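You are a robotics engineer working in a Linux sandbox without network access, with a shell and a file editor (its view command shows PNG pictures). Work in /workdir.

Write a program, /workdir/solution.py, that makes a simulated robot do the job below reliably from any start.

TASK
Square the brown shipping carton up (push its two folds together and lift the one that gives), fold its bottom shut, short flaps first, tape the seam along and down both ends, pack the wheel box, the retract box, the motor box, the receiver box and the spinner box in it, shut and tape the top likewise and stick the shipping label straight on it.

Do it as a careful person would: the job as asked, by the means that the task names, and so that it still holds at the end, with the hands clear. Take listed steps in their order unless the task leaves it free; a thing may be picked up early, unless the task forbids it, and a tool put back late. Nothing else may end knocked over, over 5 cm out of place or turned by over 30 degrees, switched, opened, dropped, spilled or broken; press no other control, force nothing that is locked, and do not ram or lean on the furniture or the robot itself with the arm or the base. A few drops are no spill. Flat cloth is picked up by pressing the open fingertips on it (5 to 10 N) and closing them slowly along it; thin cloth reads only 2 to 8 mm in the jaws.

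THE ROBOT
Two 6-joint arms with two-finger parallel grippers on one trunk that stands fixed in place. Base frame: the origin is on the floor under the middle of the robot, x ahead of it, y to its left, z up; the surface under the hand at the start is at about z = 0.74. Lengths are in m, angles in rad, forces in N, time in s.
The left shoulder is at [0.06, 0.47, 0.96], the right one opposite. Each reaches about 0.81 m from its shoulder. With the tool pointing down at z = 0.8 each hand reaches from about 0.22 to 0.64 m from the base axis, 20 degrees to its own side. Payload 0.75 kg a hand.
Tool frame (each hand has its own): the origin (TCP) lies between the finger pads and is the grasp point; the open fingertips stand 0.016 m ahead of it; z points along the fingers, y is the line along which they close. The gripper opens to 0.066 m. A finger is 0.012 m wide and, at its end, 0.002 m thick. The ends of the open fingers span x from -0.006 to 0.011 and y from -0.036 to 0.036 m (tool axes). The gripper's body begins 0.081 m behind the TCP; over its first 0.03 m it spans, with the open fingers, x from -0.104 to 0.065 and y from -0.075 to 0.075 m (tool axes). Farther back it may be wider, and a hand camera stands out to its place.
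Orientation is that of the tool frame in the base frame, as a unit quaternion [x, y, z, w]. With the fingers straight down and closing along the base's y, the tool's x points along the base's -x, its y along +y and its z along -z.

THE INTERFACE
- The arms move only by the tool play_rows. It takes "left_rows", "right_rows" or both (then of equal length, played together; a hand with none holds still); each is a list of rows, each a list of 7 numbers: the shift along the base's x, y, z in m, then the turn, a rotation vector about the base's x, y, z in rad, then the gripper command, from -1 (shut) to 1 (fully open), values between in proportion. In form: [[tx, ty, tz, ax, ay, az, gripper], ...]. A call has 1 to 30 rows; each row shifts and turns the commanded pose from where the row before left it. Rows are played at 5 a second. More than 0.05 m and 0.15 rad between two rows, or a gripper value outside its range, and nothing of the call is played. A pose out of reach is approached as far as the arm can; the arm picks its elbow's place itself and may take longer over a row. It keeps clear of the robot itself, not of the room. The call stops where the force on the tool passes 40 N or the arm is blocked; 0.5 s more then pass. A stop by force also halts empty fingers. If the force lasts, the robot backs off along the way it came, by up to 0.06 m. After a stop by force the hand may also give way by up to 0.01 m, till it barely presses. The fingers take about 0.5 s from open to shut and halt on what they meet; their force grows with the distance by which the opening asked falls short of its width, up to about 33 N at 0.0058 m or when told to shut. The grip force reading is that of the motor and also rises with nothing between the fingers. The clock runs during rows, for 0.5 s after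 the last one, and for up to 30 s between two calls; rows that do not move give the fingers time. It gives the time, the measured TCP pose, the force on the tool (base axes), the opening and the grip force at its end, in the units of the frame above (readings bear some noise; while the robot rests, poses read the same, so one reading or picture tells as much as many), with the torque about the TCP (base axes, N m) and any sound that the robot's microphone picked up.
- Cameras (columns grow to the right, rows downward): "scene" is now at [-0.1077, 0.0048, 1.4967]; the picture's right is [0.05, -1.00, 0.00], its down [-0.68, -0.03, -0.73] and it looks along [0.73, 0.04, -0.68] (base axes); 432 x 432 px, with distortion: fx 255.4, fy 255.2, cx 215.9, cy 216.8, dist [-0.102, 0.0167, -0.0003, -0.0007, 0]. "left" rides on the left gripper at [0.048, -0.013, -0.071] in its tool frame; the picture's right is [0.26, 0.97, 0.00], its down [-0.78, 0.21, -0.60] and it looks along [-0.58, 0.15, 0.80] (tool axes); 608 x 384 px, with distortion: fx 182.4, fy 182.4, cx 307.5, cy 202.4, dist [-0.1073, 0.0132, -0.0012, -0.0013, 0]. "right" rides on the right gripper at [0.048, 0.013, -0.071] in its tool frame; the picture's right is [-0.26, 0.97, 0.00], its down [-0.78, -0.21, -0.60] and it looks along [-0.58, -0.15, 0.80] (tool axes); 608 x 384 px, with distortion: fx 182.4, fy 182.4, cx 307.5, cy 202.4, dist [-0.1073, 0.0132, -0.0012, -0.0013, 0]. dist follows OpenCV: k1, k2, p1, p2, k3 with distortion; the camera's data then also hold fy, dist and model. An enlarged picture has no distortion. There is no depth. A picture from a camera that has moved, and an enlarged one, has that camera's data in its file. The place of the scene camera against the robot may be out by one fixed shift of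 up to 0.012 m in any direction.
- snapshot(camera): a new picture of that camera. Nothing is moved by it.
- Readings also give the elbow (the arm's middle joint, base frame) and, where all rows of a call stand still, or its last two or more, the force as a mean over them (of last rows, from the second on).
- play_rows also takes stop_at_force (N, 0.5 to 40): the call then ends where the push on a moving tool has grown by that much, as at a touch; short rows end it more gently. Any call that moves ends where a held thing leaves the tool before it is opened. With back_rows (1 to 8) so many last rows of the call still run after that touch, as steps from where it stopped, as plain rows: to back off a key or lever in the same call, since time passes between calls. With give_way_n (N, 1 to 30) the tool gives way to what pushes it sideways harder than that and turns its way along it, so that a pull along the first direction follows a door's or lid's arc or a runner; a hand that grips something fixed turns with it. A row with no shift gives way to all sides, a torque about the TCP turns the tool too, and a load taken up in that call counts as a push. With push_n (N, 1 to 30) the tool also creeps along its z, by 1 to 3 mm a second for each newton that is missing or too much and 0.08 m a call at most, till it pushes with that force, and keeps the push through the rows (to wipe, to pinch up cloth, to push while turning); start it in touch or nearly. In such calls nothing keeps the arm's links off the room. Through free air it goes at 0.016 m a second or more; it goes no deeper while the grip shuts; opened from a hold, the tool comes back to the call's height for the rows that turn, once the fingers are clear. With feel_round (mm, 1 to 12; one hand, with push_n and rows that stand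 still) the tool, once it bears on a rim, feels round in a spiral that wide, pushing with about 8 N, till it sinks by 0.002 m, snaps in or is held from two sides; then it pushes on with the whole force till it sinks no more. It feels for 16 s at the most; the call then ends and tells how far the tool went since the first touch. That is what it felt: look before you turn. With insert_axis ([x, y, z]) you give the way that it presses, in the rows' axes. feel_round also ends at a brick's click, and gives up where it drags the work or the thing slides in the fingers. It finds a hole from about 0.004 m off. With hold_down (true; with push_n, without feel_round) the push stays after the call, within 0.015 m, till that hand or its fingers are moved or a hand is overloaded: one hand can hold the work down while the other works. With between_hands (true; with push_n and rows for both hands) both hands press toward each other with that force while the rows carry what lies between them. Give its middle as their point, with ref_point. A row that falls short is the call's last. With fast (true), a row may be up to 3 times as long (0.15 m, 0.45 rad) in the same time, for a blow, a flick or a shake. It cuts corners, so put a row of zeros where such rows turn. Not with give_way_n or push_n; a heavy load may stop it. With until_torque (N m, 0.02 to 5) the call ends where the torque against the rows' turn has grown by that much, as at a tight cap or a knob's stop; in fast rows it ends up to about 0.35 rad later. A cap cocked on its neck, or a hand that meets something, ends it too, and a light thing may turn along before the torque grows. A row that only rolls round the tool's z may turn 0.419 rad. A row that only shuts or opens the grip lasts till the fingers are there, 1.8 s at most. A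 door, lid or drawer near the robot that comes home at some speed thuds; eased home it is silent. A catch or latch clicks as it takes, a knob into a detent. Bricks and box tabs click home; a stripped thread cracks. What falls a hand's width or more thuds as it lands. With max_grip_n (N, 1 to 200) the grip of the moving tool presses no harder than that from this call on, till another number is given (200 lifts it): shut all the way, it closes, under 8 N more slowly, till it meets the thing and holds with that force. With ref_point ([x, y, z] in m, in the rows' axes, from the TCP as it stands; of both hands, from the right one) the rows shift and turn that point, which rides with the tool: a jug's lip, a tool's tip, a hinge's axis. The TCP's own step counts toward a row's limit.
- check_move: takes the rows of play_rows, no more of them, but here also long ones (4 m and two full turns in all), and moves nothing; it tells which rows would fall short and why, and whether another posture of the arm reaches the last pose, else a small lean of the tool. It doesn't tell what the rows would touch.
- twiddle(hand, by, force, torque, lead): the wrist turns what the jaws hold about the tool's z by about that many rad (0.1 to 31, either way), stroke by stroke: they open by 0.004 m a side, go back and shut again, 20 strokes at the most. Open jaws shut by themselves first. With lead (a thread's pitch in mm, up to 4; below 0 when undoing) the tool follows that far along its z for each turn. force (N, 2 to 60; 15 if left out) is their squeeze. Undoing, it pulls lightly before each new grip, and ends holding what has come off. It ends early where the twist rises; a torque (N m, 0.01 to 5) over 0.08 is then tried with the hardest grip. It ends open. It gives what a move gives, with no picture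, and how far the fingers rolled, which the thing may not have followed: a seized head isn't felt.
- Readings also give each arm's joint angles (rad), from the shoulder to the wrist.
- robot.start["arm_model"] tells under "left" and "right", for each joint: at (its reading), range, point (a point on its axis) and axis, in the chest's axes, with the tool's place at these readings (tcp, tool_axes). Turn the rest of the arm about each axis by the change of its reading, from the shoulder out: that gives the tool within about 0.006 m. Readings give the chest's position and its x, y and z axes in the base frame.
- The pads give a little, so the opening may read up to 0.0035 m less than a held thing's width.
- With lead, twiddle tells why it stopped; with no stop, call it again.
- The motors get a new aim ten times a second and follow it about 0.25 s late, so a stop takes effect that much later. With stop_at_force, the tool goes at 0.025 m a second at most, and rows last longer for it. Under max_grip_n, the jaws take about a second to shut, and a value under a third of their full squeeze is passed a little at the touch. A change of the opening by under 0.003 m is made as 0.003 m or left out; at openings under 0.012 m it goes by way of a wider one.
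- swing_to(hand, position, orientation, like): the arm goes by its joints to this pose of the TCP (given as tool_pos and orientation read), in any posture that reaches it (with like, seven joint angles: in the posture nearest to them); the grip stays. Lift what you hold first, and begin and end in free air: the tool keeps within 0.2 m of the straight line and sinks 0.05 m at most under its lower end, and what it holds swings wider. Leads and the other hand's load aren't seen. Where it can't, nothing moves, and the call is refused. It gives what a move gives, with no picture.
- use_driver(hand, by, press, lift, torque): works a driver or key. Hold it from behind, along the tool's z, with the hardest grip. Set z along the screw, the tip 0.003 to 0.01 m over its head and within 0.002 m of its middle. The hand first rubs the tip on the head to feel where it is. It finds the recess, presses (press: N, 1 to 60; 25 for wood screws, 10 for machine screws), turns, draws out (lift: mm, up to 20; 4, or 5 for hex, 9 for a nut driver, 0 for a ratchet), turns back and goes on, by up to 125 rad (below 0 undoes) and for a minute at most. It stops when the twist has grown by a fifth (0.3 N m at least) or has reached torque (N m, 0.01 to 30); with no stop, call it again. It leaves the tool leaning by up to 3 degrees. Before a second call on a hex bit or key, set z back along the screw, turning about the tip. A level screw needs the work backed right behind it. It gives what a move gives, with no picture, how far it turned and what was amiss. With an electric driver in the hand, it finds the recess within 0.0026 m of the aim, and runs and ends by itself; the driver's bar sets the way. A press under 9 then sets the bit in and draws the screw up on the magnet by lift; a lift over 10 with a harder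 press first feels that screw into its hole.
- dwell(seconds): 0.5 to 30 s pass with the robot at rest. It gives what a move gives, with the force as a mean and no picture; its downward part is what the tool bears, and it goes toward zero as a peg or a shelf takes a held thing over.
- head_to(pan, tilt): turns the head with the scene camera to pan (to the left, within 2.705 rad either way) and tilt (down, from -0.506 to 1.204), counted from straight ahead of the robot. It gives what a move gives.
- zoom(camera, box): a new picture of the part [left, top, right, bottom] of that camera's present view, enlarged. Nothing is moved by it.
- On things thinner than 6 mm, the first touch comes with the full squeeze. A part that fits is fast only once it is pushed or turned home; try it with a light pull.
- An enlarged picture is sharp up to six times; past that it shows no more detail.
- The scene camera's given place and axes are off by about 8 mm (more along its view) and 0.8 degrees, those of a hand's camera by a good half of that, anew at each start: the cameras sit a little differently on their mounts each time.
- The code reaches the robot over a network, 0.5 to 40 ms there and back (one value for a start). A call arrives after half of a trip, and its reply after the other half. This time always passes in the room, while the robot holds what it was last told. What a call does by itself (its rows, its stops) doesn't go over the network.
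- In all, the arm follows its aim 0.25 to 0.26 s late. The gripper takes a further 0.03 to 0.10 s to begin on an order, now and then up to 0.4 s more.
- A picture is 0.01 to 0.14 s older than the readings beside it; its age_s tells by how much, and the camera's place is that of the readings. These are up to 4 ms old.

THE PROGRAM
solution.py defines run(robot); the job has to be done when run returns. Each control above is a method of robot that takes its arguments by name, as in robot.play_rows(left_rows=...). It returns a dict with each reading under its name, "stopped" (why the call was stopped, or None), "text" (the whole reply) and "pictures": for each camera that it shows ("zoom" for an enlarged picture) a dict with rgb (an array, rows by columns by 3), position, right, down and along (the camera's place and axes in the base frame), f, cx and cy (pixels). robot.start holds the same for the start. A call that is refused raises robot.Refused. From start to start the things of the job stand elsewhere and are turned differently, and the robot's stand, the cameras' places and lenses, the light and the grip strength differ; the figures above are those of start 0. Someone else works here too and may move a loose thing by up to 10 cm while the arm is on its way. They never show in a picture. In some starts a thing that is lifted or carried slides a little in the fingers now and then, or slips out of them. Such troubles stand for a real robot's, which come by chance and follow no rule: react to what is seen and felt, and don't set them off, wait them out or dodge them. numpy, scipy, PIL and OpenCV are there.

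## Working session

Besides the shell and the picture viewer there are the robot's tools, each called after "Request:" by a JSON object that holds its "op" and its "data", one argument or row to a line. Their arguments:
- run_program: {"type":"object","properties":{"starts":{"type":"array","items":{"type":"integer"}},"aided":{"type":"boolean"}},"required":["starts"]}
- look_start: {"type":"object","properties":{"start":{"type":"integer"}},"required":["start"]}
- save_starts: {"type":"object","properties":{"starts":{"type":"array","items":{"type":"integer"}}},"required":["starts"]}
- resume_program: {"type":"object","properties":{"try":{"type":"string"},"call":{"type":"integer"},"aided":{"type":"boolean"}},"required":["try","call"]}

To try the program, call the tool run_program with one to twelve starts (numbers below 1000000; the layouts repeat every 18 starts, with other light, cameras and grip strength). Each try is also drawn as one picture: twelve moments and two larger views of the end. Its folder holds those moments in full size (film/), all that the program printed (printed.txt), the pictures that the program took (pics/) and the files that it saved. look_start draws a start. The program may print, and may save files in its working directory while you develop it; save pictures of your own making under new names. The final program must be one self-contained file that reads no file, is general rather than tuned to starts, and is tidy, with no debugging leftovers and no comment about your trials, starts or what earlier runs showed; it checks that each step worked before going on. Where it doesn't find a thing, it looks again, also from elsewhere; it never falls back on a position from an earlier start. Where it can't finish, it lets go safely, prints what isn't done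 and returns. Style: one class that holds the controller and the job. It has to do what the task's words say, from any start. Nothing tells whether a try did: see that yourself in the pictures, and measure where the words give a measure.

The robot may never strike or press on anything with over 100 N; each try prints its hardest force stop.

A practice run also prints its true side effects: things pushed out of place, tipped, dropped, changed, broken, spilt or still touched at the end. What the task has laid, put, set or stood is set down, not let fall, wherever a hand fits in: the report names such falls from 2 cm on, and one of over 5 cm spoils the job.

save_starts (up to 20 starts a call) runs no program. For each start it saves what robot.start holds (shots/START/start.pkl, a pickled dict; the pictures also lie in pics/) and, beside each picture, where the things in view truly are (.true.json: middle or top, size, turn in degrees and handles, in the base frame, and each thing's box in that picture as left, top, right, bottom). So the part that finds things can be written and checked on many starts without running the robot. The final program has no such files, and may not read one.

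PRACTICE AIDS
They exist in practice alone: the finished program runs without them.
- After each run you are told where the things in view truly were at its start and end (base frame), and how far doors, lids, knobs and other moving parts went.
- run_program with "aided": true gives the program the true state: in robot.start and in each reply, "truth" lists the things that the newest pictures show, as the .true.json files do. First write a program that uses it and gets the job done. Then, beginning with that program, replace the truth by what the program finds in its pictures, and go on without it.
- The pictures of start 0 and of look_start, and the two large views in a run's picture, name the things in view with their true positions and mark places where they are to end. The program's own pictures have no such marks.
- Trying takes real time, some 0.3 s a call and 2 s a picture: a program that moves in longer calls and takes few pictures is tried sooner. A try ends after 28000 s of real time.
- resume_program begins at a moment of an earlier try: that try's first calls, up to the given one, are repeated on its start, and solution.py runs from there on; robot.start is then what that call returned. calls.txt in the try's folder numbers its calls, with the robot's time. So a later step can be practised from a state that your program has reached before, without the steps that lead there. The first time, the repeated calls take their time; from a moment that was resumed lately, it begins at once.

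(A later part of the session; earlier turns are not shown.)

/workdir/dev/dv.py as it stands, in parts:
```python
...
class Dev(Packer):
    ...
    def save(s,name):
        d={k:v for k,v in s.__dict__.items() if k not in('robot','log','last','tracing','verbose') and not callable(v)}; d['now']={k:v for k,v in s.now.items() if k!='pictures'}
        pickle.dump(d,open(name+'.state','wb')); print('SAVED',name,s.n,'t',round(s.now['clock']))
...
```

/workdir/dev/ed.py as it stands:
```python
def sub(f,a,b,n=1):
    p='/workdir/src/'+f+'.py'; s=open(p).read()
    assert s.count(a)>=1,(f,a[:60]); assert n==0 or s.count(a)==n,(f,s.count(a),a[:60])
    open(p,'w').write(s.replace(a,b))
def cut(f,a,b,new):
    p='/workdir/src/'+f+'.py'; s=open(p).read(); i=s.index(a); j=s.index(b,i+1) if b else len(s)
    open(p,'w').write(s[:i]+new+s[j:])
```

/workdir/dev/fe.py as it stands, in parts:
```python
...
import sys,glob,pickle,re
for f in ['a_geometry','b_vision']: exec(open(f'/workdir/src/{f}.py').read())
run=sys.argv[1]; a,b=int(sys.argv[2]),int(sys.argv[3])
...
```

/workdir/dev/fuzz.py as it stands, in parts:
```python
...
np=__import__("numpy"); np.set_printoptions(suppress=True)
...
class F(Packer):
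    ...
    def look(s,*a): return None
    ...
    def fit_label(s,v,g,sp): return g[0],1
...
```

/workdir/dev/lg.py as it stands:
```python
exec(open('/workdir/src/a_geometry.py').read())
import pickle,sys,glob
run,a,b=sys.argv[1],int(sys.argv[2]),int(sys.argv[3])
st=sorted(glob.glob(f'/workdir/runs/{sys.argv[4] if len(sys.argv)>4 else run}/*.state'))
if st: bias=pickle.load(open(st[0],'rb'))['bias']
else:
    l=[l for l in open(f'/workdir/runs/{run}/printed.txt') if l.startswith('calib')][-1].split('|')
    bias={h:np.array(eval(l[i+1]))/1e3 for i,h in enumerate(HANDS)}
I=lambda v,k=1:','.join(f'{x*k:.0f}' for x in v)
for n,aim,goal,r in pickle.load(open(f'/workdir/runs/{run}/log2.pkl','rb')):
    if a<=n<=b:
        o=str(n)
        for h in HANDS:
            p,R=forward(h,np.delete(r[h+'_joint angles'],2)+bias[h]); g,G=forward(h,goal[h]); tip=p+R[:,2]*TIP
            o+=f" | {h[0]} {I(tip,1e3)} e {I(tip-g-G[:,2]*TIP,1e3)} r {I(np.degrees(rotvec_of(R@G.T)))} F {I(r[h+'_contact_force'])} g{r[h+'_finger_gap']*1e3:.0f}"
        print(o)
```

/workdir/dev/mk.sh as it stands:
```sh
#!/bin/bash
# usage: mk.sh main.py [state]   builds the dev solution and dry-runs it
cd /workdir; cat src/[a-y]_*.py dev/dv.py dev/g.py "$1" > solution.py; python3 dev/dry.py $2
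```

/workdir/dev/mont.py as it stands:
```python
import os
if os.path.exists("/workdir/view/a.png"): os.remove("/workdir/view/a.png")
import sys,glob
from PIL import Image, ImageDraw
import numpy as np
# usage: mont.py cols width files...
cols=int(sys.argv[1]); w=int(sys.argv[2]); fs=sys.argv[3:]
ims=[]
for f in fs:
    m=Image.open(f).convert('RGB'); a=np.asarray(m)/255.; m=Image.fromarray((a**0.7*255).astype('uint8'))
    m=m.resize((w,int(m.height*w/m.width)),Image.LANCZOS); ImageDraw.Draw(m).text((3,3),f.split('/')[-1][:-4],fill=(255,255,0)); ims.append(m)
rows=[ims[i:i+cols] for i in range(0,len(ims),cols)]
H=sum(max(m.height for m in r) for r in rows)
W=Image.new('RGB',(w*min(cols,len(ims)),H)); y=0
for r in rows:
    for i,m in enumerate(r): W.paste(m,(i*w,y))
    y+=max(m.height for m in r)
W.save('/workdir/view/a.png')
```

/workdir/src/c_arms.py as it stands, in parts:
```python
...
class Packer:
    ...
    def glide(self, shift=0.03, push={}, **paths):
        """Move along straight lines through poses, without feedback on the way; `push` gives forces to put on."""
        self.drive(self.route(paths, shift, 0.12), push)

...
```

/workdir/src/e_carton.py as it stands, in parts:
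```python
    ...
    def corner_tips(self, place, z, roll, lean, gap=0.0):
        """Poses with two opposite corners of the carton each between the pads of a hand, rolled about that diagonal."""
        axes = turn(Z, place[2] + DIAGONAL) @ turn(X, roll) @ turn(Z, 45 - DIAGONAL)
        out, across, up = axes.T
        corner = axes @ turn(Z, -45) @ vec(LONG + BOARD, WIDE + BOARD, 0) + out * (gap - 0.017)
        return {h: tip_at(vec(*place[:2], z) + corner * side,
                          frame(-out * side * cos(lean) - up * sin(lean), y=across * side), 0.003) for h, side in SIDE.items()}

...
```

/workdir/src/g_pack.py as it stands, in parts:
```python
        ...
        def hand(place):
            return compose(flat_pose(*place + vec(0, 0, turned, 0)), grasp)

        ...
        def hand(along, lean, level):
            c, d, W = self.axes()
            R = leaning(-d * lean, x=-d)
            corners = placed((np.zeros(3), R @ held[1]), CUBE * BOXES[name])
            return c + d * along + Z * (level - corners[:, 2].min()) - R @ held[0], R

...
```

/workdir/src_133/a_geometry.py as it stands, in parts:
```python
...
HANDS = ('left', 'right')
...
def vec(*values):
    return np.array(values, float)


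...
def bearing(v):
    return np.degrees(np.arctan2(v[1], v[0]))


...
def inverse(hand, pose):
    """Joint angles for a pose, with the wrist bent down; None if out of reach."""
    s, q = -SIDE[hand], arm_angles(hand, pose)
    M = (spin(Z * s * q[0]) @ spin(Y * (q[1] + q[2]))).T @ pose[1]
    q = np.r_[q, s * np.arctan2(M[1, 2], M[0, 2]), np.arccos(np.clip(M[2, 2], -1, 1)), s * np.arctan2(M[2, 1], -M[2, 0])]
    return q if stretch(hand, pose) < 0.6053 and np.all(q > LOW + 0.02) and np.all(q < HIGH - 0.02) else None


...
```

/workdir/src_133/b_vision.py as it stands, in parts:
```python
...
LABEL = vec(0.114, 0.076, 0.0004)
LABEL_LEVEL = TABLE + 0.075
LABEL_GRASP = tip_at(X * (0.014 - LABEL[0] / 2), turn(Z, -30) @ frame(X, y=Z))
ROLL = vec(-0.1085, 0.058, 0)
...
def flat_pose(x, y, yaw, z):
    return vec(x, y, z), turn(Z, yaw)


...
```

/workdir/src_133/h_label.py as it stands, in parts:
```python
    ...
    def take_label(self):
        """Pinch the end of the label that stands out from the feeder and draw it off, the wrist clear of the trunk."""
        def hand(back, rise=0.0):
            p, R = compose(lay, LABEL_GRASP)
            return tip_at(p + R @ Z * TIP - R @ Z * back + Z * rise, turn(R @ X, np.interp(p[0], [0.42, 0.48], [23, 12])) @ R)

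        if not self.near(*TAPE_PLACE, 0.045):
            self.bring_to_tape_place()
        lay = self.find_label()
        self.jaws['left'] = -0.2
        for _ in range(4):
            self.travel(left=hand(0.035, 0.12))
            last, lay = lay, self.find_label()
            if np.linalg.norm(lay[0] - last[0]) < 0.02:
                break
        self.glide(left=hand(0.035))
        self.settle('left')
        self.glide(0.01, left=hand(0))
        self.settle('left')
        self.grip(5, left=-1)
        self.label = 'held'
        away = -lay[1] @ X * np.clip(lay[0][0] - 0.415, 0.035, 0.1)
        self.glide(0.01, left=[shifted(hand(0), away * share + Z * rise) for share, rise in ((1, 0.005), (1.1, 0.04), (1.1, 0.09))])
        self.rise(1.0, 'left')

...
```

```bash
cd /workdir; for d in runs/134_start*; do echo $d; grep -v '^ *$\|SAVED\|see[13]' $d/printed.txt | cut -c1-150; done
```

```text
runs/134_start100
calib 0.95 416,19,111,2 | 1,7,-10,-3,19,95 | 44,8,-3,-103,-25,38 | 11,-4,-3,-8,3,4  in 345,84,828 yaw 110
[37] f7  scene q0.99 -7,-3,0 /0 left q1.00 -1,1,1 /0 492,468,815
[45] f10  scene q0.99 -6,-3,-0 /0 left q1.00 -1,0,0 /-0 492,468,815
   tip 448,466,816 gap 2.0 F -8,0,4
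   gap 0.0
runs/134_start102
calib 0.98 339,17,90,2 | -9,-8,3,45,-21,6 | -8,-5,5,-1,-4,10 | 6,-3,-4,-8,-4,-20  in 290,105,828 yaw 90
[37] f7  scene q1.00 5,-4,-0 /0 left q0.99 5,-4,-0 /-0 420,465,815
[45] f10  scene q1.00 6,-3,-1 /0 left q0.96 4,-5,0 /-0 420,465,815
   tip 380,460,814 gap 2.0 F -8,2,13
   gap 0.0
runs/134_start103
calib 0.95 398,-21,99,2 | 4,7,-4,-14,-9,-51 | 0,6,-9,0,4,4 | 6,1,-0,-9,-10,-7  in 340,57,828 yaw 99
[37] f7  scene q1.00 2,-1,-0 /0 left q1.00 2,-0,-1 /0 603,473,815
[45] f10  scene q1.00 2,-1,-0 /0 left q1.00 2,2,-1 /0 603,473,815
   tip 562,472,814 gap 0.2 F 2,1,-2
   gap 0.0002
runs/134_start104
calib 0.96 397,67,81,2 | -0,5,-1,-38,4,-95 | 8,-3,-4,19,-35,72 | 1,-8,16,0,5,10  in 364,153,828 yaw 80
[36] f6  scene q1.00 -1,6,-1 /0 left none 461,518,815
[44] f9  scene q1.00 -2,5,-1 /1 left q1.00 -3,7,-1 /1 461,518,815
   tip 415,523,814 gap 1.3 F 0,0,1
   gap 0.0002
runs/134_start107
calib 0.94 474,-4,94,2 | -46,-3,-8,89,13,-68 | -20,3,-17,59,-10,-61 | 15,9,6,14,6,-0  in 415,75,828 yaw 94
[38] f10  scene q1.00 7,1,0 /0 left none 520,465,815
[46] f14  scene q1.00 8,2,-1 /0 left q0.70 3,2,0 /0 520,465,815
   tip 480,468,815 gap 1.4 F -4,-1,6
   gap 0.0004
runs/134_start84
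calib 0.96 339,17,90,2 | -11,-4,-4,46,-17,13 | -5,-3,3,1,-3,19 | -2,-4,13,-6,-7,-3  in 290,105,828 yaw 90
[37] f7  scene q1.00 6,-6,-0 /-0 left q1.00 6,-3,1 /-0 420,465,815
[46] f13  scene q1.00 6,-6,-0 /-0 left none 420,465,815
   tip 383,460,816 gap 1.8 F -5,1,9
   gap 0.0
runs/134_start96
calib 0.96 424,29,96,2 | 11,3,-2,-48,5,-6 | 20,6,-7,-29,-27,29 | 5,2,-4,4,5,14  in 369,106,828 yaw 96
[37] f7  scene q1.00 -2,1,-0 /0 left q0.99 -0,4,0 /1 430,476,815
[45] f10  scene q1.00 -1,2,-1 /0 left q1.00 -1,3,-1 /0 430,476,815
   tip 387,482,814 gap 2.0 F 1,3,2
   gap 0.0
runs/134_start98
calib 0.97 423,-11,81,2 | 28,6,-12,-77,7,48 | 16,-6,9,-37,-26,53 | 9,-4,1,-13,-1,-11  in 389,78,828 yaw 81
[37] f7  scene q1.00 1,0,-0 /-0 left q1.00 3,1,0 /-0 503,481,815
[45] f10  scene q1.00 1,1,-0 /-0 left q0.94 1,-0,-0 /-0 503,481,815
   tip 462,482,815 gap 0.0 F -2,1,0
   gap 0.0
runs/134_start99
calib 0.96 466,30,94,2 | 17,12,-13,-62,-6,24 | -1,-3,1,18,-17,56 | 8,-1,8,-4,10,4  in 411,108,828 yaw 94
[37] f7  scene q1.00 3,-0,0 /0 left q1.00 5,2,1 /0 439,478,815
[45] f10  scene q1.00 5,1,-2 /0 left q0.99 4,3,-2 /0 439,478,815
   tip 401,485,815 gap 3.1 F -4,0,9
   gap 0.0004
```

```bash
cd /workdir; python3 dev/mont.py 5 300 runs/134_start{84,99,100,107,98}/after.png runs/134_start{84,99,100,107,98}/heldl.png runs/134_start84/fit01[0-3].jpg runs/134_start107/fit014.jpg
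```

```text
(no output)
```

View /workdir/view/a.png

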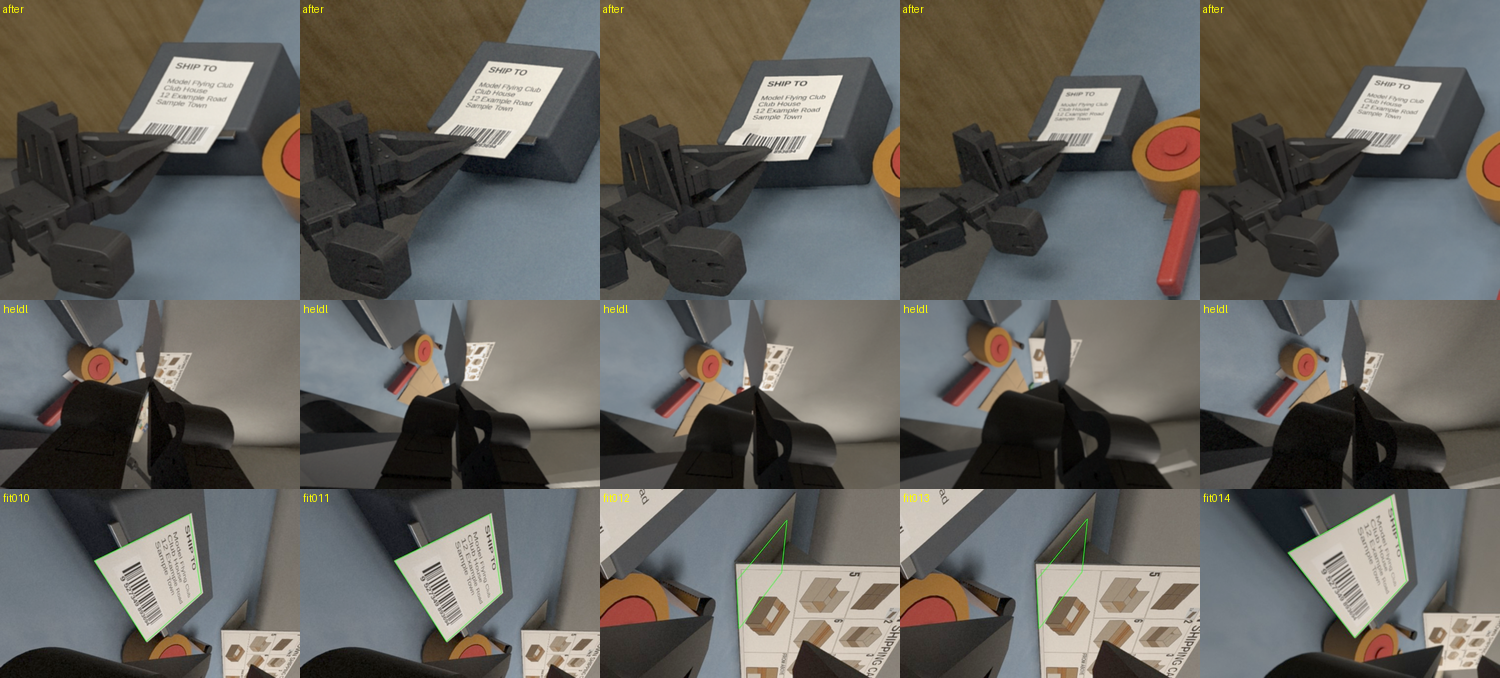

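```bash
cd /workdir; python3 - <<'E'
from PIL import Image
ims=[Image.open(f'runs/133_start107/fit{k}.jpg') for k in (238,239,240)]
ims=[ims[0].crop((0,0,384,384)),ims[1].crop((0,0,384,384)),ims[2].crop((0,0,990,384))]
W=Image.new('RGB',(1758,384)); x=0
for m in ims: W.paste(m,(x,0)); x+=m.width
W.resize((1400,306)).save('view/a.png')
E
python3 dev/lg.py 133_start107 820 834 | cut -c1-62
```

```text
820 | l 313,72,922 e -1,2,-12 r 1,1,-0 F -0,8,1 g0 | r 329,-37
822 | l 315,70,926 e 1,-0,-8 r 1,0,-0 F 1,1,-4 g0 | r 329,-379
823 | l 315,71,931 e 1,1,-2 r 0,0,0 F 2,-4,-4 g0 | r 329,-379,
824 | l 314,70,935 e -0,-0,1 r -0,0,0 F 1,-1,-5 g0 | r 329,-37
826 | l 304,62,927 e -1,-2,4 r -1,0,0 F 1,-8,-4 g0 | r 329,-37
827 | l 304,64,924 e -1,-0,1 r -0,-0,-0 F -0,-3,1 g0 | r 329,-
828 | l 304,65,923 e -1,1,-0 r 0,0,-0 F -0,8,2 g0 | r 329,-378
829 | l 306,65,922 e 0,1,-1 r 0,0,-0 F -1,7,1 g0 | r 329,-378,
830 | l 306,63,924 e 1,-1,1 r -0,-0,0 F -0,4,0 g0 | r 329,-378
831 | l 299,56,878 e 1,-2,2 r -0,-0,0 F 1,-8,-4 g0 | r 330,-37
832 | l 298,56,878 e 0,-2,1 r -0,0,0 F 0,-7,-3 g13 | r 330,-37
833 | l 265,26,873 e 3,-1,0 r 0,-0,0 F 1,8,2 g13 | r 330,-378,
834 | l 263,31,931 e 1,4,-10 r 2,0,-0 F 1,1,-6 g13 | r 330,-37
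```

View /workdir/view/a.png

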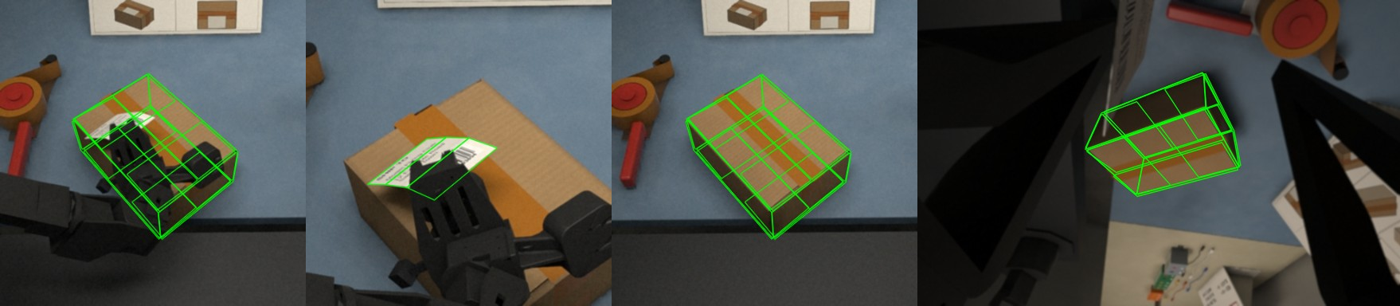

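```bash
cd /workdir; cat > /tmp/e.py <<'E'
exec(open('dev/ed.py').read())
sub('b_vision',"X * (0.014 - LABEL[0] / 2)","X * (0.011 - LABEL[0] / 2)")
sub('h_label',"""                break
        self.glide(left=hand(0.035))
""","""                break
        guess = np.r_[lay[0][:2], bearing(lay[1] @ X), LABEL_LEVEL]
        place, quality = self.fit_label(self.look('left', lay[0], 0.22), [guess], vec(0.008, 0.008, 3, 0.0001))
        if quality > 0.5:
            lay = flat_pose(*place)
        self.glide(left=hand(0.035))
""")
sub('h_label','''"""Pinch the end of the label that stands out from the feeder and draw it off, the wrist clear of the trunk."""''','''"""Pinch the end of the label, short of the feeder's lip, and draw it off with the wrist clear of the trunk."""''')
E
python3 /tmp/e.py; cat dev/whole.sh; bash dev/whole.sh | tail -3; python3 dev/fuzz.py corner,label 2>&1 | tail -8; awk 'length>130{print FILENAME": "FNR": "length}' src/*.py | wc -l
```

```text
#!/bin/bash
cd /workdir; cat dev/p1.py dev/full.py > dev/m8.py; printf 'def main(robot,S):\n    s=Dev(robot); S.append(s); job(s)\n' >> dev/m8.py;  bash dev/mk.sh dev/m8.py | grep -v 'left q'
dry ok 597
== corner 25
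  jump right slide_by_corners:1230 1  [370.  60.  41.  89.]
  straight right slide_by_corners:1226 1  [370.  60.  41.  89.]
  straight right slide_by_corners:1230 2  [370.  60.  41.  89.]
== label 25
16
```

```bash
cd /workdir; cat dev/fuzz.py | head -60 | cut -c1-200
```

```text
import glob,sys,collections,traceback
np=__import__("numpy"); np.set_printoptions(suppress=True)
exec(''.join(open(f).read() for f in sorted(glob.glob('/workdir/src/[a-y]_*.py'))))
rng=np.random.default_rng(int(sys.argv[2]) if len(sys.argv)>2 else 0)
class F(Packer):
    def __init__(s):
        s.goal={h:inverse(h,(vec(0.33,0.38*SIDE[h],1.06),frame(-Z,x=Y*SIDE[h]))) for h in HANDS}; g=s.goal
        s.joints=lambda h:g[h]; s.reading=lambda h:forward(h,g[h])
        Packer.__init__(s,type('R',(),{'start':{}})); s.joints=lambda h:s.goal[h]; s.notes=set(); s.width=0.022
    def call(s,*a,**k): return {'text':'','stopped':None}
    def gap(s,h): return s.width if s.jaws[h]<-0.9 else 0.06
    def drive(s,paths,push={},again=0):
        st=[f for f in traceback.extract_stack() if f.name not in('drive','glide','travel','creep','roll','<module>','hover','squeeze','rise','park','<lambda>','insist','trial','settle')][-1]; w=f'{st
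        for h,p in paths.items():
            for q in p:
                if np.abs(q-s.goal[h]).max()>0.6: s.notes.add(f'jump {h} {w}')
                if q[4]<0.12: s.notes.add(f'straight {h} {w}')
                s.goal[h]=q
                if stretch(h,forward(h,q))>0.597: s.notes.add(f'stretch {h} {w}')
        s.heard+='rip'
    def survey(s,*a,**k): return 0
    def tell_apart(s,*a):
        if not a: s.stance,s.place,s.upper,s.lower=s.expected[-1]
    def look(s,*a): return None
    def learn_load(s,h): pass
    def fit_box(s,name,view,g,sp): return g[0],1
    def find_box(s,name): return s.bx.copy()
    def feel_box(s,name,held): return compose((vec(rng.normal(0,0.003),0,rng.normal(0,0.002)),turn(Y,rng.normal(0,2))),held)
    def draw_box(s,name,place,shift):
        Packer.draw_box(s,name,place,shift); s.bx[:2]+=shift[:2]; s.draws+=1; s.notes.add(f'(draw {s.draws})')
        if clearance(placed(flat_pose(*s.bx),CUBE*BOXES[name]),s.neighbours(name))<0: s.notes.add('bump')
    def spot_box(s,n,c): return s.others[n]
    def find_gun(s): return s.lay
    def fit_gun(s,*a): return s.lay
    def slide_gun(s,lay,goal): Packer.slide_gun(s,lay,goal); s.lay=goal
    def locate(s,*a,**k): return rng.normal(0,1,6)*vec(0.005,0,0.003,0,0.06,0),1
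    def roller_place(s):
        return Packer.roller_place(s)+vec(6 if Packer.roller_place(s)[0]<0 else -8,0)
    def find_label(s): return s.label
    def feel_label(s): return LABEL_GRASP
    def fit_label(s,v,g,sp): return g[0],1
    def tape_shows(s,*a): return np.ones(1,bool)
def trial(kind):
    s=F(); s.stance='upright'; s.place=np.r_[TAPE_PLACE+rng.normal(0,1,3)*vec(0.008,0.008,2.5),89]; info=''
    s.lay=flat_pose(rng.uniform(0.49,0.68),rng.uniform(0.255,0.31),rng.uniform(-8,8),0.769); s.label=flat_pose(rng.uniform(0.42,0.6),rng.uniform(0.465,0.52),rng.uniform(-8,8),0.815)
    try:
        if kind=='box':
            name=rng.choice(list(BOXES)); s.width=BOXES[name][1]
            while True:
                p=vec(rng.uniform(0.22,0.72),rng.uniform(-0.47,-0.07))
                if np.any(np.abs((p-s.place[:2])@turn(Z,s.place[2])[:2,:2])>(0.19,0.18)) and np.linalg.norm(p-shoulder('right')[:2])<0.775: break
            s.bx=np.r_[p,rng.uniform(0,360),TABLE+BOXES[name][2]/2]; s.draws=0; s.others={}
            for n in BOXES:
                while True:
                    o=np.r_[rng.uniform(0.24,0.7),rng.uniform(-0.47,-0.1),rng.uniform(0,360),0.76]
                    if min(np.linalg.norm((o-b)[:2]) for b in [s.bx,*s.others.values()])>0.097 and clearance(o,[(s.place,vec(0.38,0.36))])>0: break
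                s.others[n]=o
            info=f'{name} {s.bx.round(2)} r {np.linalg.norm(p-shoulder("right")[:2]):.2f}'; s.pack_box(name)
        if kind in('bottom','top'):
            if kind=='bottom': s.stance='on stilts'
```

```bash
cd /workdir; grep -n "corner'" -A2 dev/fuzz.py | cut -c1-260; tail -8 dev/fuzz.py | cut -c1-200; cat > /tmp/c.py <<'E'
import glob
exec(''.join(open(f).read() for f in sorted(glob.glob('/workdir/src/[a-y]_*.py'))))
s=Packer.__new__(Packer)
for pl in ((.37,.06,41),(.33,.02,45),(.39,.08,35),(.42,.1,41),(.32,.06,41),(.37,0,50),(.37,.12,30)):
    o=''
    for gap,rise in ((0,0),(.022,0),(.035,.11),(.05,.04),(.055,.12),(.055,.13)):
        t=s.corner_tips(vec(*pl),.849-.03+rise,0,52,gap)
        q={h:inverse(h,t[h]) for h in HANDS}
        o+=' |'+','.join('--' if q[h] is None else f'{q[h][4]:.2f}' for h in HANDS)
    print(pl,o)
E
python3 /tmp/c.py
```

```text
63:        if kind=='corner': s.upper[:]=48,90,48,90; s.place[:3]+=rng.normal(0,1,3)*vec(0.025,0.025,8); s.slide_by_corners(TAPE_PLACE)
64-        if kind=='label': s.stick_label()
65-        if kind=='roll': s.stance='on stilts'; s.roll_over(); s.place[:3]+=rng.normal(0,1,3)*vec(0.012,0.012,6); s.carry(TAPE_PLACE)
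    return s.notes,info+f' {(s.place*vec(1e3,1e3,1,1)).round()}'
for kind in sys.argv[1].split(','):
    C=collections.defaultdict(list); N=300 if kind=='box' else 25
    for _ in range(N):
        notes,info=trial(kind)
        for n in notes: C[n].append(info)
    print('==',kind,N)
    for n,l in sorted(C.items()): print(' ',n,len(l),l[0])
(0.37, 0.06, 41)  |0.78,0.46 |0.81,0.47 |1.04,0.68 |0.91,0.55 |1.09,0.72 |1.11,0.74
(0.33, 0.02, 45)  |0.62,0.50 |0.64,0.52 |0.86,0.74 |0.74,0.61 |0.92,0.79 |0.94,0.81
(0.39, 0.08, 35)  |0.93,0.37 |0.96,0.37 |1.19,0.58 |1.06,0.44 |1.24,0.61 |1.26,0.64
(0.42, 0.1, 41)  |0.90,0.54 |0.93,0.54 |1.16,0.74 |1.03,0.61 |1.21,0.77 |1.23,0.80
(0.32, 0.06, 41)  |0.71,0.38 |0.73,0.39 |0.98,0.60 |0.84,0.46 |1.03,0.64 |1.06,0.67
(0.37, 0, 50)  |0.57,0.67 |0.59,0.69 |0.80,0.92 |0.68,0.79 |0.85,0.97 |0.87,0.99
(0.37, 0.12, 30)  |1.01,0.24 |1.04,0.22 |1.28,0.46 |1.16,0.28 |1.34,0.48 |1.36,0.51
```

Request:
{"op": "run_program", "data": {
  "starts": [108,109,110,111,112,113,114,115,116,117,118,119],
  "aided": true
}}

```text
start 108: the program ran to its end; ended at 933 s after 796 calls; force stops 1, the hardest at 40 N; side effects: none; picture: runs/135_start108/film.png
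truly, at the start (base frame, m): wheel box middle [0.574, -0.255, 0.755], turned 174.0 degrees; brown shipping carton inside top [0.382, 0.096, 0.828], turned -59.0 degrees; retract box middle [0.674, -0.387, 0.756], turned 120.0 degrees; motor box middle [0.35, -0.248, 0.76], turned -6.0 degrees; receiver box middle [0.406, -0.356, 0.752], turned 38.0 degrees; spinner box middle [0.512, -0.379, 0.761], turned -54.0 degrees; shipping label middle [0.515, 0.472, 0.815], turned -88.0 degrees; brown shipping carton back bottom flap middle [0.427, -0.076, 0.752], turned to 0.0 degrees (shut 90.0, open 0.0); brown shipping carton left bottom flap middle [0.325, 0.102, 0.749], turned to 0.0 degrees (shut 90.0, open 0.0); brown shipping carton front bottom flap middle [0.339, 0.07, 0.742], turned to 0.0 degrees (shut 90.0, open 0.0); brown shipping carton left wall middle [0.402, 0.149, 0.749], turned to 2.0 degrees (shut 90.0, open 0.0); brown shipping carton back wall middle [0.507, -0.027, 0.752], turned to 178.0 degrees (shut 90.0, open 0.0); brown shipping carton left top flap middle [0.479, 0.195, 0.749], turned to 0.0 degrees (shut 90.0, open 0.0); brown shipping carton front top flap middle [0.501, 0.167, 0.742], turned to 0.0 degrees (shut 90.0, open 0.0); brown shipping carton back top flap middle [0.588, 0.021, 0.752], turned to 0.0 degrees (shut 90.0, open 0.0); red tape gun middle [0.454, 0.33, 0.769], turned 0.0 degrees
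truly, at the end (base frame, m): brown shipping carton middle [0.418, -0.02, 0.792], turned -139.0 degrees; shipping label middle [0.333, 0.075, 0.845], turned -49.0 degrees; red tape gun middle [0.458, 0.338, 0.769], turned 1.0 degrees; label feeder middle [0.541, 0.473, 0.777], turned -88.0 degrees; brown shipping carton left top flap middle [0.421, 0.1, 0.839], turned to 89.9 degrees (shut 90.0, open 0.0); brown shipping carton back top flap middle [0.337, 0.081, 0.843], turned to 89.9 degrees (shut 90.0, open 0.0); brown shipping carton back wall middle [0.308, 0.114, 0.792], turned to 88.2 degrees (shut 90.0, open 0.0); brown shipping carton left wall middle [0.455, 0.127, 0.792], turned to 91.8 degrees (shut 90.0, open 0.0); brown shipping carton left bottom flap middle [0.421, 0.1, 0.745], turned to 89.7 degrees (shut 90.0, open 0.0); brown shipping carton front top flap middle [0.39, 0.012, 0.843], turned to 90.2 degrees (shut 90.0, open 0.0); brown shipping carton right top flap middle [0.305, -0.006, 0.838], turned to 91.7 degrees (shut 90.0, open 0.0); brown shipping carton right wall middle [0.271, -0.034, 0.792], turned to 91.8 degrees (shut 90.0, open 0.0)
truly, parts that move: brown shipping carton back bottom flap turns from 90 (shut) to 0 (open) degrees: 0 at the start, -18.9 to 90.3 on the way, 90 at the end; brown shipping carton left bottom flap turns from 90 (shut) to 0 (open) degrees: 0 at the start, 0 to 172 on the way, 89.7 at the end; brown shipping carton front bottom flap turns from 90 (shut) to 0 (open) degrees: 0 at the start, -3.4 to 90.4 on the way, 90 at the end; brown shipping carton left wall turns from 90 (shut) to 0 (open) degrees: 2 at the start, 2 to 98.8 on the way, 91.8 at the end; brown shipping carton back wall turns from 90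 (shut) to 0 (open) degrees: 178 at the start, 81.2 to 178 on the way, 88.2 at the end; brown shipping carton left top flap turns from 90 (shut) to 0 (open) degrees: 0 at the start, -1 to 93.9 on the way, 89.9 at the end; brown shipping carton front top flap turns from 90 (shut) to 0 (open) degrees: 0 at the start, -42.2 to 90.3 on the way, 90.2 at the end; brown shipping carton back top flap turns from 90 (shut) to 0 (open) degrees: 0 at the start, -39.4 to 90.3 on the way, 89.9 at the end

start 109: the program ran to its end; ended at 883 s after 770 calls; force stops 0; side effects: none; picture: runs/135_start109/film.png
truly, at the start (base frame, m): wheel box middle [0.37, -0.4, 0.755], turned -113.0 degrees; brown shipping carton inside top [0.287, 0.048, 0.828], turned -81.0 degrees; retract box middle [0.528, -0.247, 0.756], turned 24.0 degrees; motor box middle [0.321, -0.295, 0.76], turned 160.0 degrees; receiver box middle [0.419, -0.266, 0.752], turned 126.0 degrees; spinner box middle [0.481, -0.39, 0.761], turned -28.0 degrees; shipping label middle [0.458, 0.476, 0.815], turned -93.0 degrees; brown shipping carton left bottom flap middle [0.237, 0.076, 0.749], turned to 0.0 degrees (shut 90.0, open 0.0); brown shipping carton left wall middle [0.326, 0.09, 0.749], turned to 2.0 degrees (shut 90.0, open 0.0); brown shipping carton front bottom flap middle [0.238, 0.041, 0.742], turned to 0.0 degrees (shut 90.0, open 0.0); brown shipping carton back wall middle [0.356, -0.113, 0.752], turned to 178.0 degrees (shut 90.0, open 0.0); brown shipping carton back top flap middle [0.449, -0.099, 0.752], turned to 0.0 degrees (shut 90.0, open 0.0); brown shipping carton back bottom flap middle [0.264, -0.127, 0.752], turned to 0.0 degrees (shut 90.0, open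 0.0); brown shipping carton left top flap middle [0.414, 0.103, 0.749], turned to 0.0 degrees (shut 90.0, open 0.0); brown shipping carton front top flap middle [0.424, 0.069, 0.742], turned to 0.0 degrees (shut 90.0, open 0.0); red tape gun middle [0.467, 0.309, 0.769], turned 3.0 degrees
truly, at the end (base frame, m): brown shipping carton middle [0.428, -0.013, 0.792], turned -139.0 degrees; shipping label middle [0.345, 0.086, 0.846], turned -49.0 degrees; label feeder middle [0.484, 0.475, 0.777], turned -93.0 degrees; red tape gun middle [0.466, 0.315, 0.769], turned 6.0 degrees; brown shipping carton back top flap middle [0.346, 0.089, 0.844], turned to 88.8 degrees (shut 90.0, open 0.0); brown shipping carton left top flap middle [0.431, 0.107, 0.839], turned to 89.8 degrees (shut 90.0, open 0.0); brown shipping carton back wall middle [0.318, 0.121, 0.792], turned to 88.2 degrees (shut 90.0, open 0.0); brown shipping carton left wall middle [0.465, 0.134, 0.792], turned to 91.8 degrees (shut 90.0, open 0.0); brown shipping carton front top flap middle [0.399, 0.019, 0.843], turned to 90.0 degrees (shut 90.0, open 0.0); brown shipping carton right top flap middle [0.314, 0.001, 0.838], turned to 91.6 degrees (shut 90.0, open 0.0); brown shipping carton right wall middle [0.281, -0.026, 0.792], turned to 91.8 degrees (shut 90.0, open 0.0)
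truly, parts that move: brown shipping carton left bottom flap turns from 90 (shut) to 0 (open) degrees: 0 at the start, -0.1 to 171.3 on the way, 89.7 at the end; brown shipping carton left wall turns from 90 (shut) to 0 (open) degrees: 2 at the start, 2 to 102.3 on the way, 91.8 at the end; brown shipping carton front bottom flap turns from 90 (shut) to 0 (open) degrees: 0 at the start, -3.4 to 90.3 on the way, 90 at the end; brown shipping carton back wall turns from 90 (shut) to 0 (open) degrees: 178 at the start, 77.7 to 178 on the way, 88.2 at the end; brown shipping carton back top flap turns from 90 (shut) to 0 (open) degrees: 0 at the start, -37.2 to 90.3 on the way, 88.8 at the end; brown shipping carton back bottom flap turns from 90 (shut) to 0 (open) degrees: 0 at the start, -19.4 to 90.3 on the way, 90 at the end; brown shipping carton left top flap turns from 90 (shut) to 0 (open) degrees: 0 at the start, -0.6 to 93.9 on the way, 89.8 at the end; brown shipping carton front top flap turns from 90 (shut) to 0 (open) degrees: 0 at the start, -37 to 90.3 on the way, 90 at the end

start 110: the program ran to its end; ended at 896 s after 763 calls; force stops 0; side effects: none; picture: runs/135_start110/film.png
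truly, at the start (base frame, m): wheel box middle [0.671, -0.089, 0.755], turned -4.0 degrees; brown shipping carton inside top [0.445, 0.059, 0.828], turned -97.0 degrees; retract box middle [0.334, -0.293, 0.756], turned 108.0 degrees; motor box middle [0.41, -0.412, 0.76], turned -150.0 degrees; receiver box middle [0.575, -0.354, 0.752], turned -37.0 degrees; spinner box middle [0.447, -0.291, 0.761], turned -167.0 degrees; shipping label middle [0.592, 0.473, 0.815], turned -93.0 degrees; brown shipping carton back bottom flap middle [0.376, -0.104, 0.752], turned to 0.0 degrees (shut 90.0, open 0.0); brown shipping carton left bottom flap middle [0.404, 0.099, 0.749], turned to 0.0 degrees (shut 90.0, open 0.0); brown shipping carton front bottom flap middle [0.396, 0.065, 0.742], turned to 0.0 degrees (shut 90.0, open 0.0); brown shipping carton back wall middle [0.469, -0.115, 0.752], turned to 178.0 degrees (shut 90.0, open 0.0); brown shipping carton left wall middle [0.493, 0.089, 0.749], turned to 2.0 degrees (shut 90.0, open 0.0); brown shipping carton back top flap middle [0.562, -0.126, 0.752], turned to 0.0 degrees (shut 90.0, open 0.0); red tape gun middle [0.482, 0.319, 0.769], turned 2.0 degrees; brown shipping carton left top flap middle [0.582, 0.078, 0.749], turned to 0.0 degrees (shut 90.0, open 0.0); brown shipping carton front top flap middle [0.582, 0.043, 0.742], turned to 0.0 degrees (shut 90.0, open 0.0)
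truly, at the end (base frame, m): brown shipping carton middle [0.421, -0.007, 0.792], turned -139.0 degrees; wheel box middle [0.422, 0.108, 0.762], turned 42.0 degrees; shipping label middle [0.335, 0.091, 0.845], turned -48.0 degrees; red tape gun middle [0.488, 0.317, 0.769], turned 3.0 degrees; brown shipping carton back top flap middle [0.34, 0.095, 0.843], turned to 89.9 degrees (shut 90.0, open 0.0); brown shipping carton left top flap middle [0.424, 0.113, 0.839], turned to 89.7 degrees (shut 90.0, open 0.0); brown shipping carton back wall middle [0.311, 0.127, 0.792], turned to 88.1 degrees (shut 90.0, open 0.0); brown shipping carton left wall middle [0.458, 0.141, 0.792], turned to 91.9 degrees (shut 90.0, open 0.0); label feeder middle [0.618, 0.471, 0.777], turned -93.0 degrees; brown shipping carton front top flap middle [0.393, 0.025, 0.843], turned to 89.9 degrees (shut 90.0, open 0.0); brown shipping carton left bottom flap middle [0.424, 0.113, 0.745], turned to 89.7 degrees (shut 90.0, open 0.0); brown shipping carton right top flap middle [0.308, 0.007, 0.838], turned to 91.8 degrees (shut 90.0, open 0.0)
truly, parts that move: brown shipping carton back bottom flap turns from 90 (shut) to 0 (open) degrees: 0 at the start, -11.1 to 90.3 on the way, 90 at the end; brown shipping carton left bottom flap turns from 90 (shut) to 0 (open) degrees: 0 at the start, -0.3 to 170.7 on the way, 89.7 at the end; brown shipping carton front bottom flap turns from 90 (shut) to 0 (open) degrees: 0 at the start, -3.4 to 90.3 on the way, 90 at the end; brown shipping carton back wall turns from 90 (shut) to 0 (open) degrees: 178 at the start, 81.7 to 178 on the way, 88.1 at the end; brown shipping carton left wall turns from 90 (shut) to 0 (open) degrees: 2 at the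 start, 2 to 98.3 on the way, 91.9 at the end; brown shipping carton back top flap turns from 90 (shut) to 0 (open) degrees: 0 at the start, -37.2 to 90.3 on the way, 89.9 at the end; brown shipping carton left top flap turns from 90 (shut) to 0 (open) degrees: 0 at the start, -1.3 to 93.8 on the way, 89.7 at the end; brown shipping carton front top flap turns from 90 (shut) to 0 (open) degrees: 0 at the start, -41.8 to 90.3 on the way, 89.9 at the end

start 111: the program ran to its end; ended at 917 s after 781 calls; force stops 0; side effects: none; picture: runs/135_start111/film.png
truly, at the start (base frame, m): wheel box middle [0.436, -0.371, 0.755], turned 79.0 degrees; brown shipping carton inside top [0.442, 0.102, 0.828], turned -103.0 degrees; retract box middle [0.56, -0.344, 0.756], turned -180.0 degrees; motor box middle [0.45, -0.261, 0.76], turned 44.0 degrees; receiver box middle [0.652, -0.152, 0.752], turned -111.0 degrees; spinner box middle [0.662, -0.257, 0.761], turned -126.0 degrees; shipping label middle [0.563, 0.471, 0.815], turned -92.0 degrees; brown shipping carton left bottom flap middle [0.406, 0.146, 0.749], turned to 0.0 degrees (shut 90.0, open 0.0); brown shipping carton front bottom flap middle [0.394, 0.113, 0.742], turned to 0.0 degrees (shut 90.0, open 0.0); brown shipping carton back bottom flap middle [0.356, -0.053, 0.752], turned to 0.0 degrees (shut 90.0, open 0.0); brown shipping carton right bottom flap middle [0.352, -0.088, 0.745], turned to -0.0 degrees (shut 90.0, open 0.0); brown shipping carton left wall middle [0.493, 0.126, 0.749], turned to 2.0 degrees (shut 90.0, open 0.0); black banana plug middle [0.621, -0.591, 0.746], turned 180.0 degrees; brown shipping carton back wall middle [0.447, -0.074, 0.752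], turned to 178.0 degrees (shut 90.0, open 0.0); brown shipping carton right wall middle [0.439, -0.108, 0.745], turned to 2.0 degrees (shut 90.0, open 0.0); white banana plug middle [0.663, -0.601, 0.746], turned 180.0 degrees
truly, at the end (base frame, m): brown shipping carton middle [0.413, -0.02, 0.792], turned -140.0 degrees; shipping label middle [0.327, 0.078, 0.845], turned -51.0 degrees; brown shipping carton back top flap middle [0.334, 0.084, 0.843], turned to 90.0 degrees (shut 90.0, open 0.0); brown shipping carton left top flap middle [0.42, 0.1, 0.839], turned to 89.7 degrees (shut 90.0, open 0.0); brown shipping carton back wall middle [0.307, 0.118, 0.792], turned to 88.1 degrees (shut 90.0, open 0.0); red tape gun middle [0.531, 0.316, 0.769], turned 3.0 degrees; brown shipping carton left wall middle [0.454, 0.126, 0.792], turned to 91.9 degrees (shut 90.0, open 0.0); label feeder middle [0.589, 0.47, 0.777], turned -92.0 degrees; brown shipping carton front top flap middle [0.385, 0.013, 0.843], turned to 90.0 degrees (shut 90.0, open 0.0); brown shipping carton left bottom flap middle [0.42, 0.1, 0.745], turned to 89.7 degrees (shut 90.0, open 0.0); brown shipping carton right top flap middle [0.3, -0.002, 0.838], turned to 91.8 degrees (shut 90.0, open 0.0)
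truly, parts that move: brown shipping carton left bottom flap turns from 90 (shut) to 0 (open) degrees: 0 at the start, -0.5 to 167.6 on the way, 89.7 at the end; brown shipping carton front bottom flap turns from 90 (shut) to 0 (open) degrees: 0 at the start, -3.3 to 90.3 on the way, 90 at the end; brown shipping carton back bottom flap turns from 90 (shut) to 0 (open) degrees: 0 at the start, -13 to 90.3 on the way, 90 at the end; brown shipping carton right bottom flap turns from 90 (shut) to 0 (open) degrees: -0 at the start, -0 to 172 on the way, 89.7 at the end; brown shipping carton left wall turns from 90 (shut) to 0 (open) degrees: 2 at the start, 2 to 102.5 on the way, 91.9 at the end; brown shipping carton back wall turns from 90 (shut) to 0 (open) degrees: 178 at the start, 77.5 to 178 on the way, 88.1 at the end; brown shipping carton right wall turns from 90 (shut) to 0 (open) degrees: 2 at the start, 2 to 102.5 on the way, 91.9 at the end; brown shipping carton back top flap turns from 90 (shut) to 0 (open) degrees: 0 at the start, -35.3 to 90.3 on the way, 90 at the end

start 112: the program ran to its end; ended at 1005 s after 927 calls; force stops 0; side effects: none; picture: runs/135_start112/film.png
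truly, at the start (base frame, m): wheel box middle [0.366, -0.387, 0.755], turned -169.0 degrees; brown shipping carton inside top [0.422, 0.08, 0.828], turned -91.0 degrees; retract box middle [0.563, -0.346, 0.756], turned 84.0 degrees; motor box middle [0.365, -0.271, 0.76], turned -16.0 degrees; receiver box middle [0.669, -0.248, 0.752], turned 104.0 degrees; spinner box middle [0.658, -0.131, 0.761], turned -149.0 degrees; shipping label middle [0.48, 0.471, 0.815], turned -86.0 degrees; brown shipping carton left bottom flap middle [0.378, 0.116, 0.749], turned to 0.0 degrees (shut 90.0, open 0.0); brown shipping carton front bottom flap middle [0.373, 0.081, 0.742], turned to 0.0 degrees (shut 90.0, open 0.0); brown shipping carton left wall middle [0.468, 0.114, 0.749], turned to 2.0 degrees (shut 90.0, open 0.0); brown shipping carton back bottom flap middle [0.369, -0.088, 0.752], turned to 0.0 degrees (shut 90.0, open 0.0); brown shipping carton back wall middle [0.462, -0.091, 0.752], turned to 178.0 degrees (shut 90.0, open 0.0); brown shipping carton right bottom flap middle [0.372, -0.124, 0.745], turned to -0.0 degrees (shut 90.0, open 0.0); brown shipping carton left top flap middle [0.558, 0.112, 0.749], turned to 0.0 degrees (shut 90.0, open 0.0); brown shipping carton front top flap middle [0.561, 0.077, 0.742], turned to 0.0 degrees (shut 90.0, open 0.0); brown shipping carton right wall middle [0.461, -0.126, 0.745], turned to 2.0 degrees (shut 90.0, open 0.0)
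truly, at the end (base frame, m): brown shipping carton middle [0.428, -0.009, 0.792], turned -138.0 degrees; shipping label middle [0.339, 0.09, 0.846], turned -48.0 degrees; red tape gun middle [0.447, 0.319, 0.769], turned 8.0 degrees; label feeder middle [0.506, 0.473, 0.777], turned -86.0 degrees; brown shipping carton back top flap middle [0.345, 0.093, 0.844], turned to 89.2 degrees (shut 90.0, open 0.0); brown shipping carton left top flap middle [0.43, 0.111, 0.839], turned to 89.7 degrees (shut 90.0, open 0.0); brown shipping carton back wall middle [0.317, 0.125, 0.792], turned to 88.1 degrees (shut 90.0, open 0.0); brown shipping carton left wall middle [0.463, 0.139, 0.792], turned to 91.9 degrees (shut 90.0, open 0.0); brown shipping carton front top flap middle [0.399, 0.024, 0.844], turned to 89.3 degrees (shut 90.0, open 0.0); brown shipping carton left bottom flap middle [0.43, 0.111, 0.745], turned to 89.7 degrees (shut 90.0, open 0.0); brown shipping carton right top flap middle [0.314, 0.005, 0.837], turned to 92.3 degrees (shut 90.0, open 0.0); brown shipping carton right wall middle [0.281, -0.023, 0.792], turned to 91.9 degrees (shut 90.0, open 0.0)
truly, parts that move: brown shipping carton left bottom flap turns from 90 (shut) to 0 (open) degrees: 0 at the start, -0.3 to 172 on the way, 89.7 at the end; brown shipping carton front bottom flap turns from 90 (shut) to 0 (open) degrees: 0 at the start, -3.4 to 90.3 on the way, 90 at the end; brown shipping carton left wall turns from 90 (shut) to 0 (open) degrees: 2 at the start, 2 to 98.4 on the way, 91.9 at the end; brown shipping carton back bottom flap turns from 90 (shut) to 0 (open) degrees: 0 at the start, -13.1 to 90.3 on the way, 90 at the end; brown shipping carton back wall turns from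 90 (shut) to 0 (open) degrees: 178 at the start, 81.6 to 178 on the way, 88.1 at the end; brown shipping carton right bottom flap turns from 90 (shut) to 0 (open) degrees: -0 at the start, -0.3 to 170.9 on the way, 89.7 at the end; brown shipping carton left top flap turns from 90 (shut) to 0 (open) degrees: 0 at the start, -1.3 to 94 on the way, 89.7 at the end; brown shipping carton front top flap turns from 90 (shut) to 0 (open) degrees: 0 at the start, -36.5 to 90.4 on the way, 89.3 at the end

start 113: the program ran to its end; ended at 921 s after 787 calls; force stops 0; side effects: none; picture: runs/135_start113/film.png
truly, at the start (base frame, m): wheel box middle [0.549, -0.226, 0.755], turned 5.0 degrees; brown shipping carton inside top [0.39, 0.105, 0.828], turned -90.0 degrees; retract box middle [0.455, -0.412, 0.756], turned -5.0 degrees; motor box middle [0.296, -0.28, 0.76], turned 18.0 degrees; receiver box middle [0.636, -0.187, 0.752], turned 76.0 degrees; spinner box middle [0.356, -0.363, 0.761], turned -173.0 degrees; shipping label middle [0.52, 0.465, 0.815], turned -90.0 degrees; brown shipping carton left bottom flap middle [0.345, 0.14, 0.749], turned to 0.0 degrees (shut 90.0, open 0.0); brown shipping carton front bottom flap middle [0.341, 0.105, 0.742], turned to 0.0 degrees (shut 90.0, open 0.0); brown shipping carton left wall middle [0.435, 0.14, 0.749], turned to 2.0 degrees (shut 90.0, open 0.0); brown shipping carton back bottom flap middle [0.341, -0.065, 0.752], turned to 0.0 degrees (shut 90.0, open 0.0); brown shipping carton left top flap middle [0.525, 0.14, 0.749], turned to 0.0 degrees (shut 90.0, open 0.0); brown shipping carton back wall middle [0.435, -0.065, 0.752], turned to 178.0 degrees (shut 90.0,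 open 0.0); brown shipping carton front top flap middle [0.529, 0.105, 0.742], turned to 0.0 degrees (shut 90.0, open 0.0); brown shipping carton back top flap middle [0.529, -0.065, 0.752], turned to 0.0 degrees (shut 90.0, open 0.0); red tape gun middle [0.453, 0.331, 0.769], turned 0.0 degrees
truly, at the end (base frame, m): brown shipping carton middle [0.421, -0.009, 0.792], turned -137.0 degrees; shipping label middle [0.329, 0.088, 0.845], turned -48.0 degrees; red tape gun middle [0.458, 0.336, 0.769], turned 4.0 degrees; brown shipping carton left top flap middle [0.422, 0.111, 0.839], turned to 89.7 degrees (shut 90.0, open 0.0); brown shipping carton back top flap middle [0.337, 0.091, 0.844], turned to 89.4 degrees (shut 90.0, open 0.0); label feeder middle [0.546, 0.465, 0.777], turned -90.0 degrees; brown shipping carton back wall middle [0.308, 0.123, 0.792], turned to 88.1 degrees (shut 90.0, open 0.0); brown shipping carton left wall middle [0.454, 0.14, 0.792], turned to 91.9 degrees (shut 90.0, open 0.0); brown shipping carton front top flap middle [0.392, 0.023, 0.843], turned to 89.8 degrees (shut 90.0, open 0.0); brown shipping carton left bottom flap middle [0.422, 0.111, 0.745], turned to 89.7 degrees (shut 90.0, open 0.0); brown shipping carton right top flap middle [0.308, 0.003, 0.838], turned to 91.9 degrees (shut 90.0, open 0.0)
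truly, parts that move: brown shipping carton left bottom flap turns from 90 (shut) to 0 (open) degrees: 0 at the start, -0.9 to 169.5 on the way, 89.7 at the end; brown shipping carton front bottom flap turns from 90 (shut) to 0 (open) degrees: 0 at the start, -3.5 to 90.3 on the way, 90 at the end; brown shipping carton left wall turns from 90 (shut) to 0 (open) degrees: 2 at the start, 2 to 93.7 on the way, 91.9 at the end; brown shipping carton back bottom flap turns from 90 (shut) to 0 (open) degrees: 0 at the start, -16.7 to 90.3 on the way, 90 at the end; brown shipping carton left top flap turns from 90 (shut) to 0 (open) degrees: 0 at the start, -0.5 to 93.7 on the way, 89.7 at the end; brown shipping carton back wall turns from 90 (shut) to 0 (open) degrees: 178 at the start, 86.3 to 178 on the way, 88.1 at the end; brown shipping carton front top flap turns from 90 (shut) to 0 (open) degrees: 0 at the start, -44.6 to 90.3 on the way, 89.8 at the end; brown shipping carton back top flap turns from 90 (shut) to 0 (open) degrees: 0 at the start, -41.9 to 90.3 on the way, 89.4 at the end

start 114: the program ran to its end; ended at 872 s after 752 calls; force stops 0; side effects: none; picture: runs/135_start114/film.png
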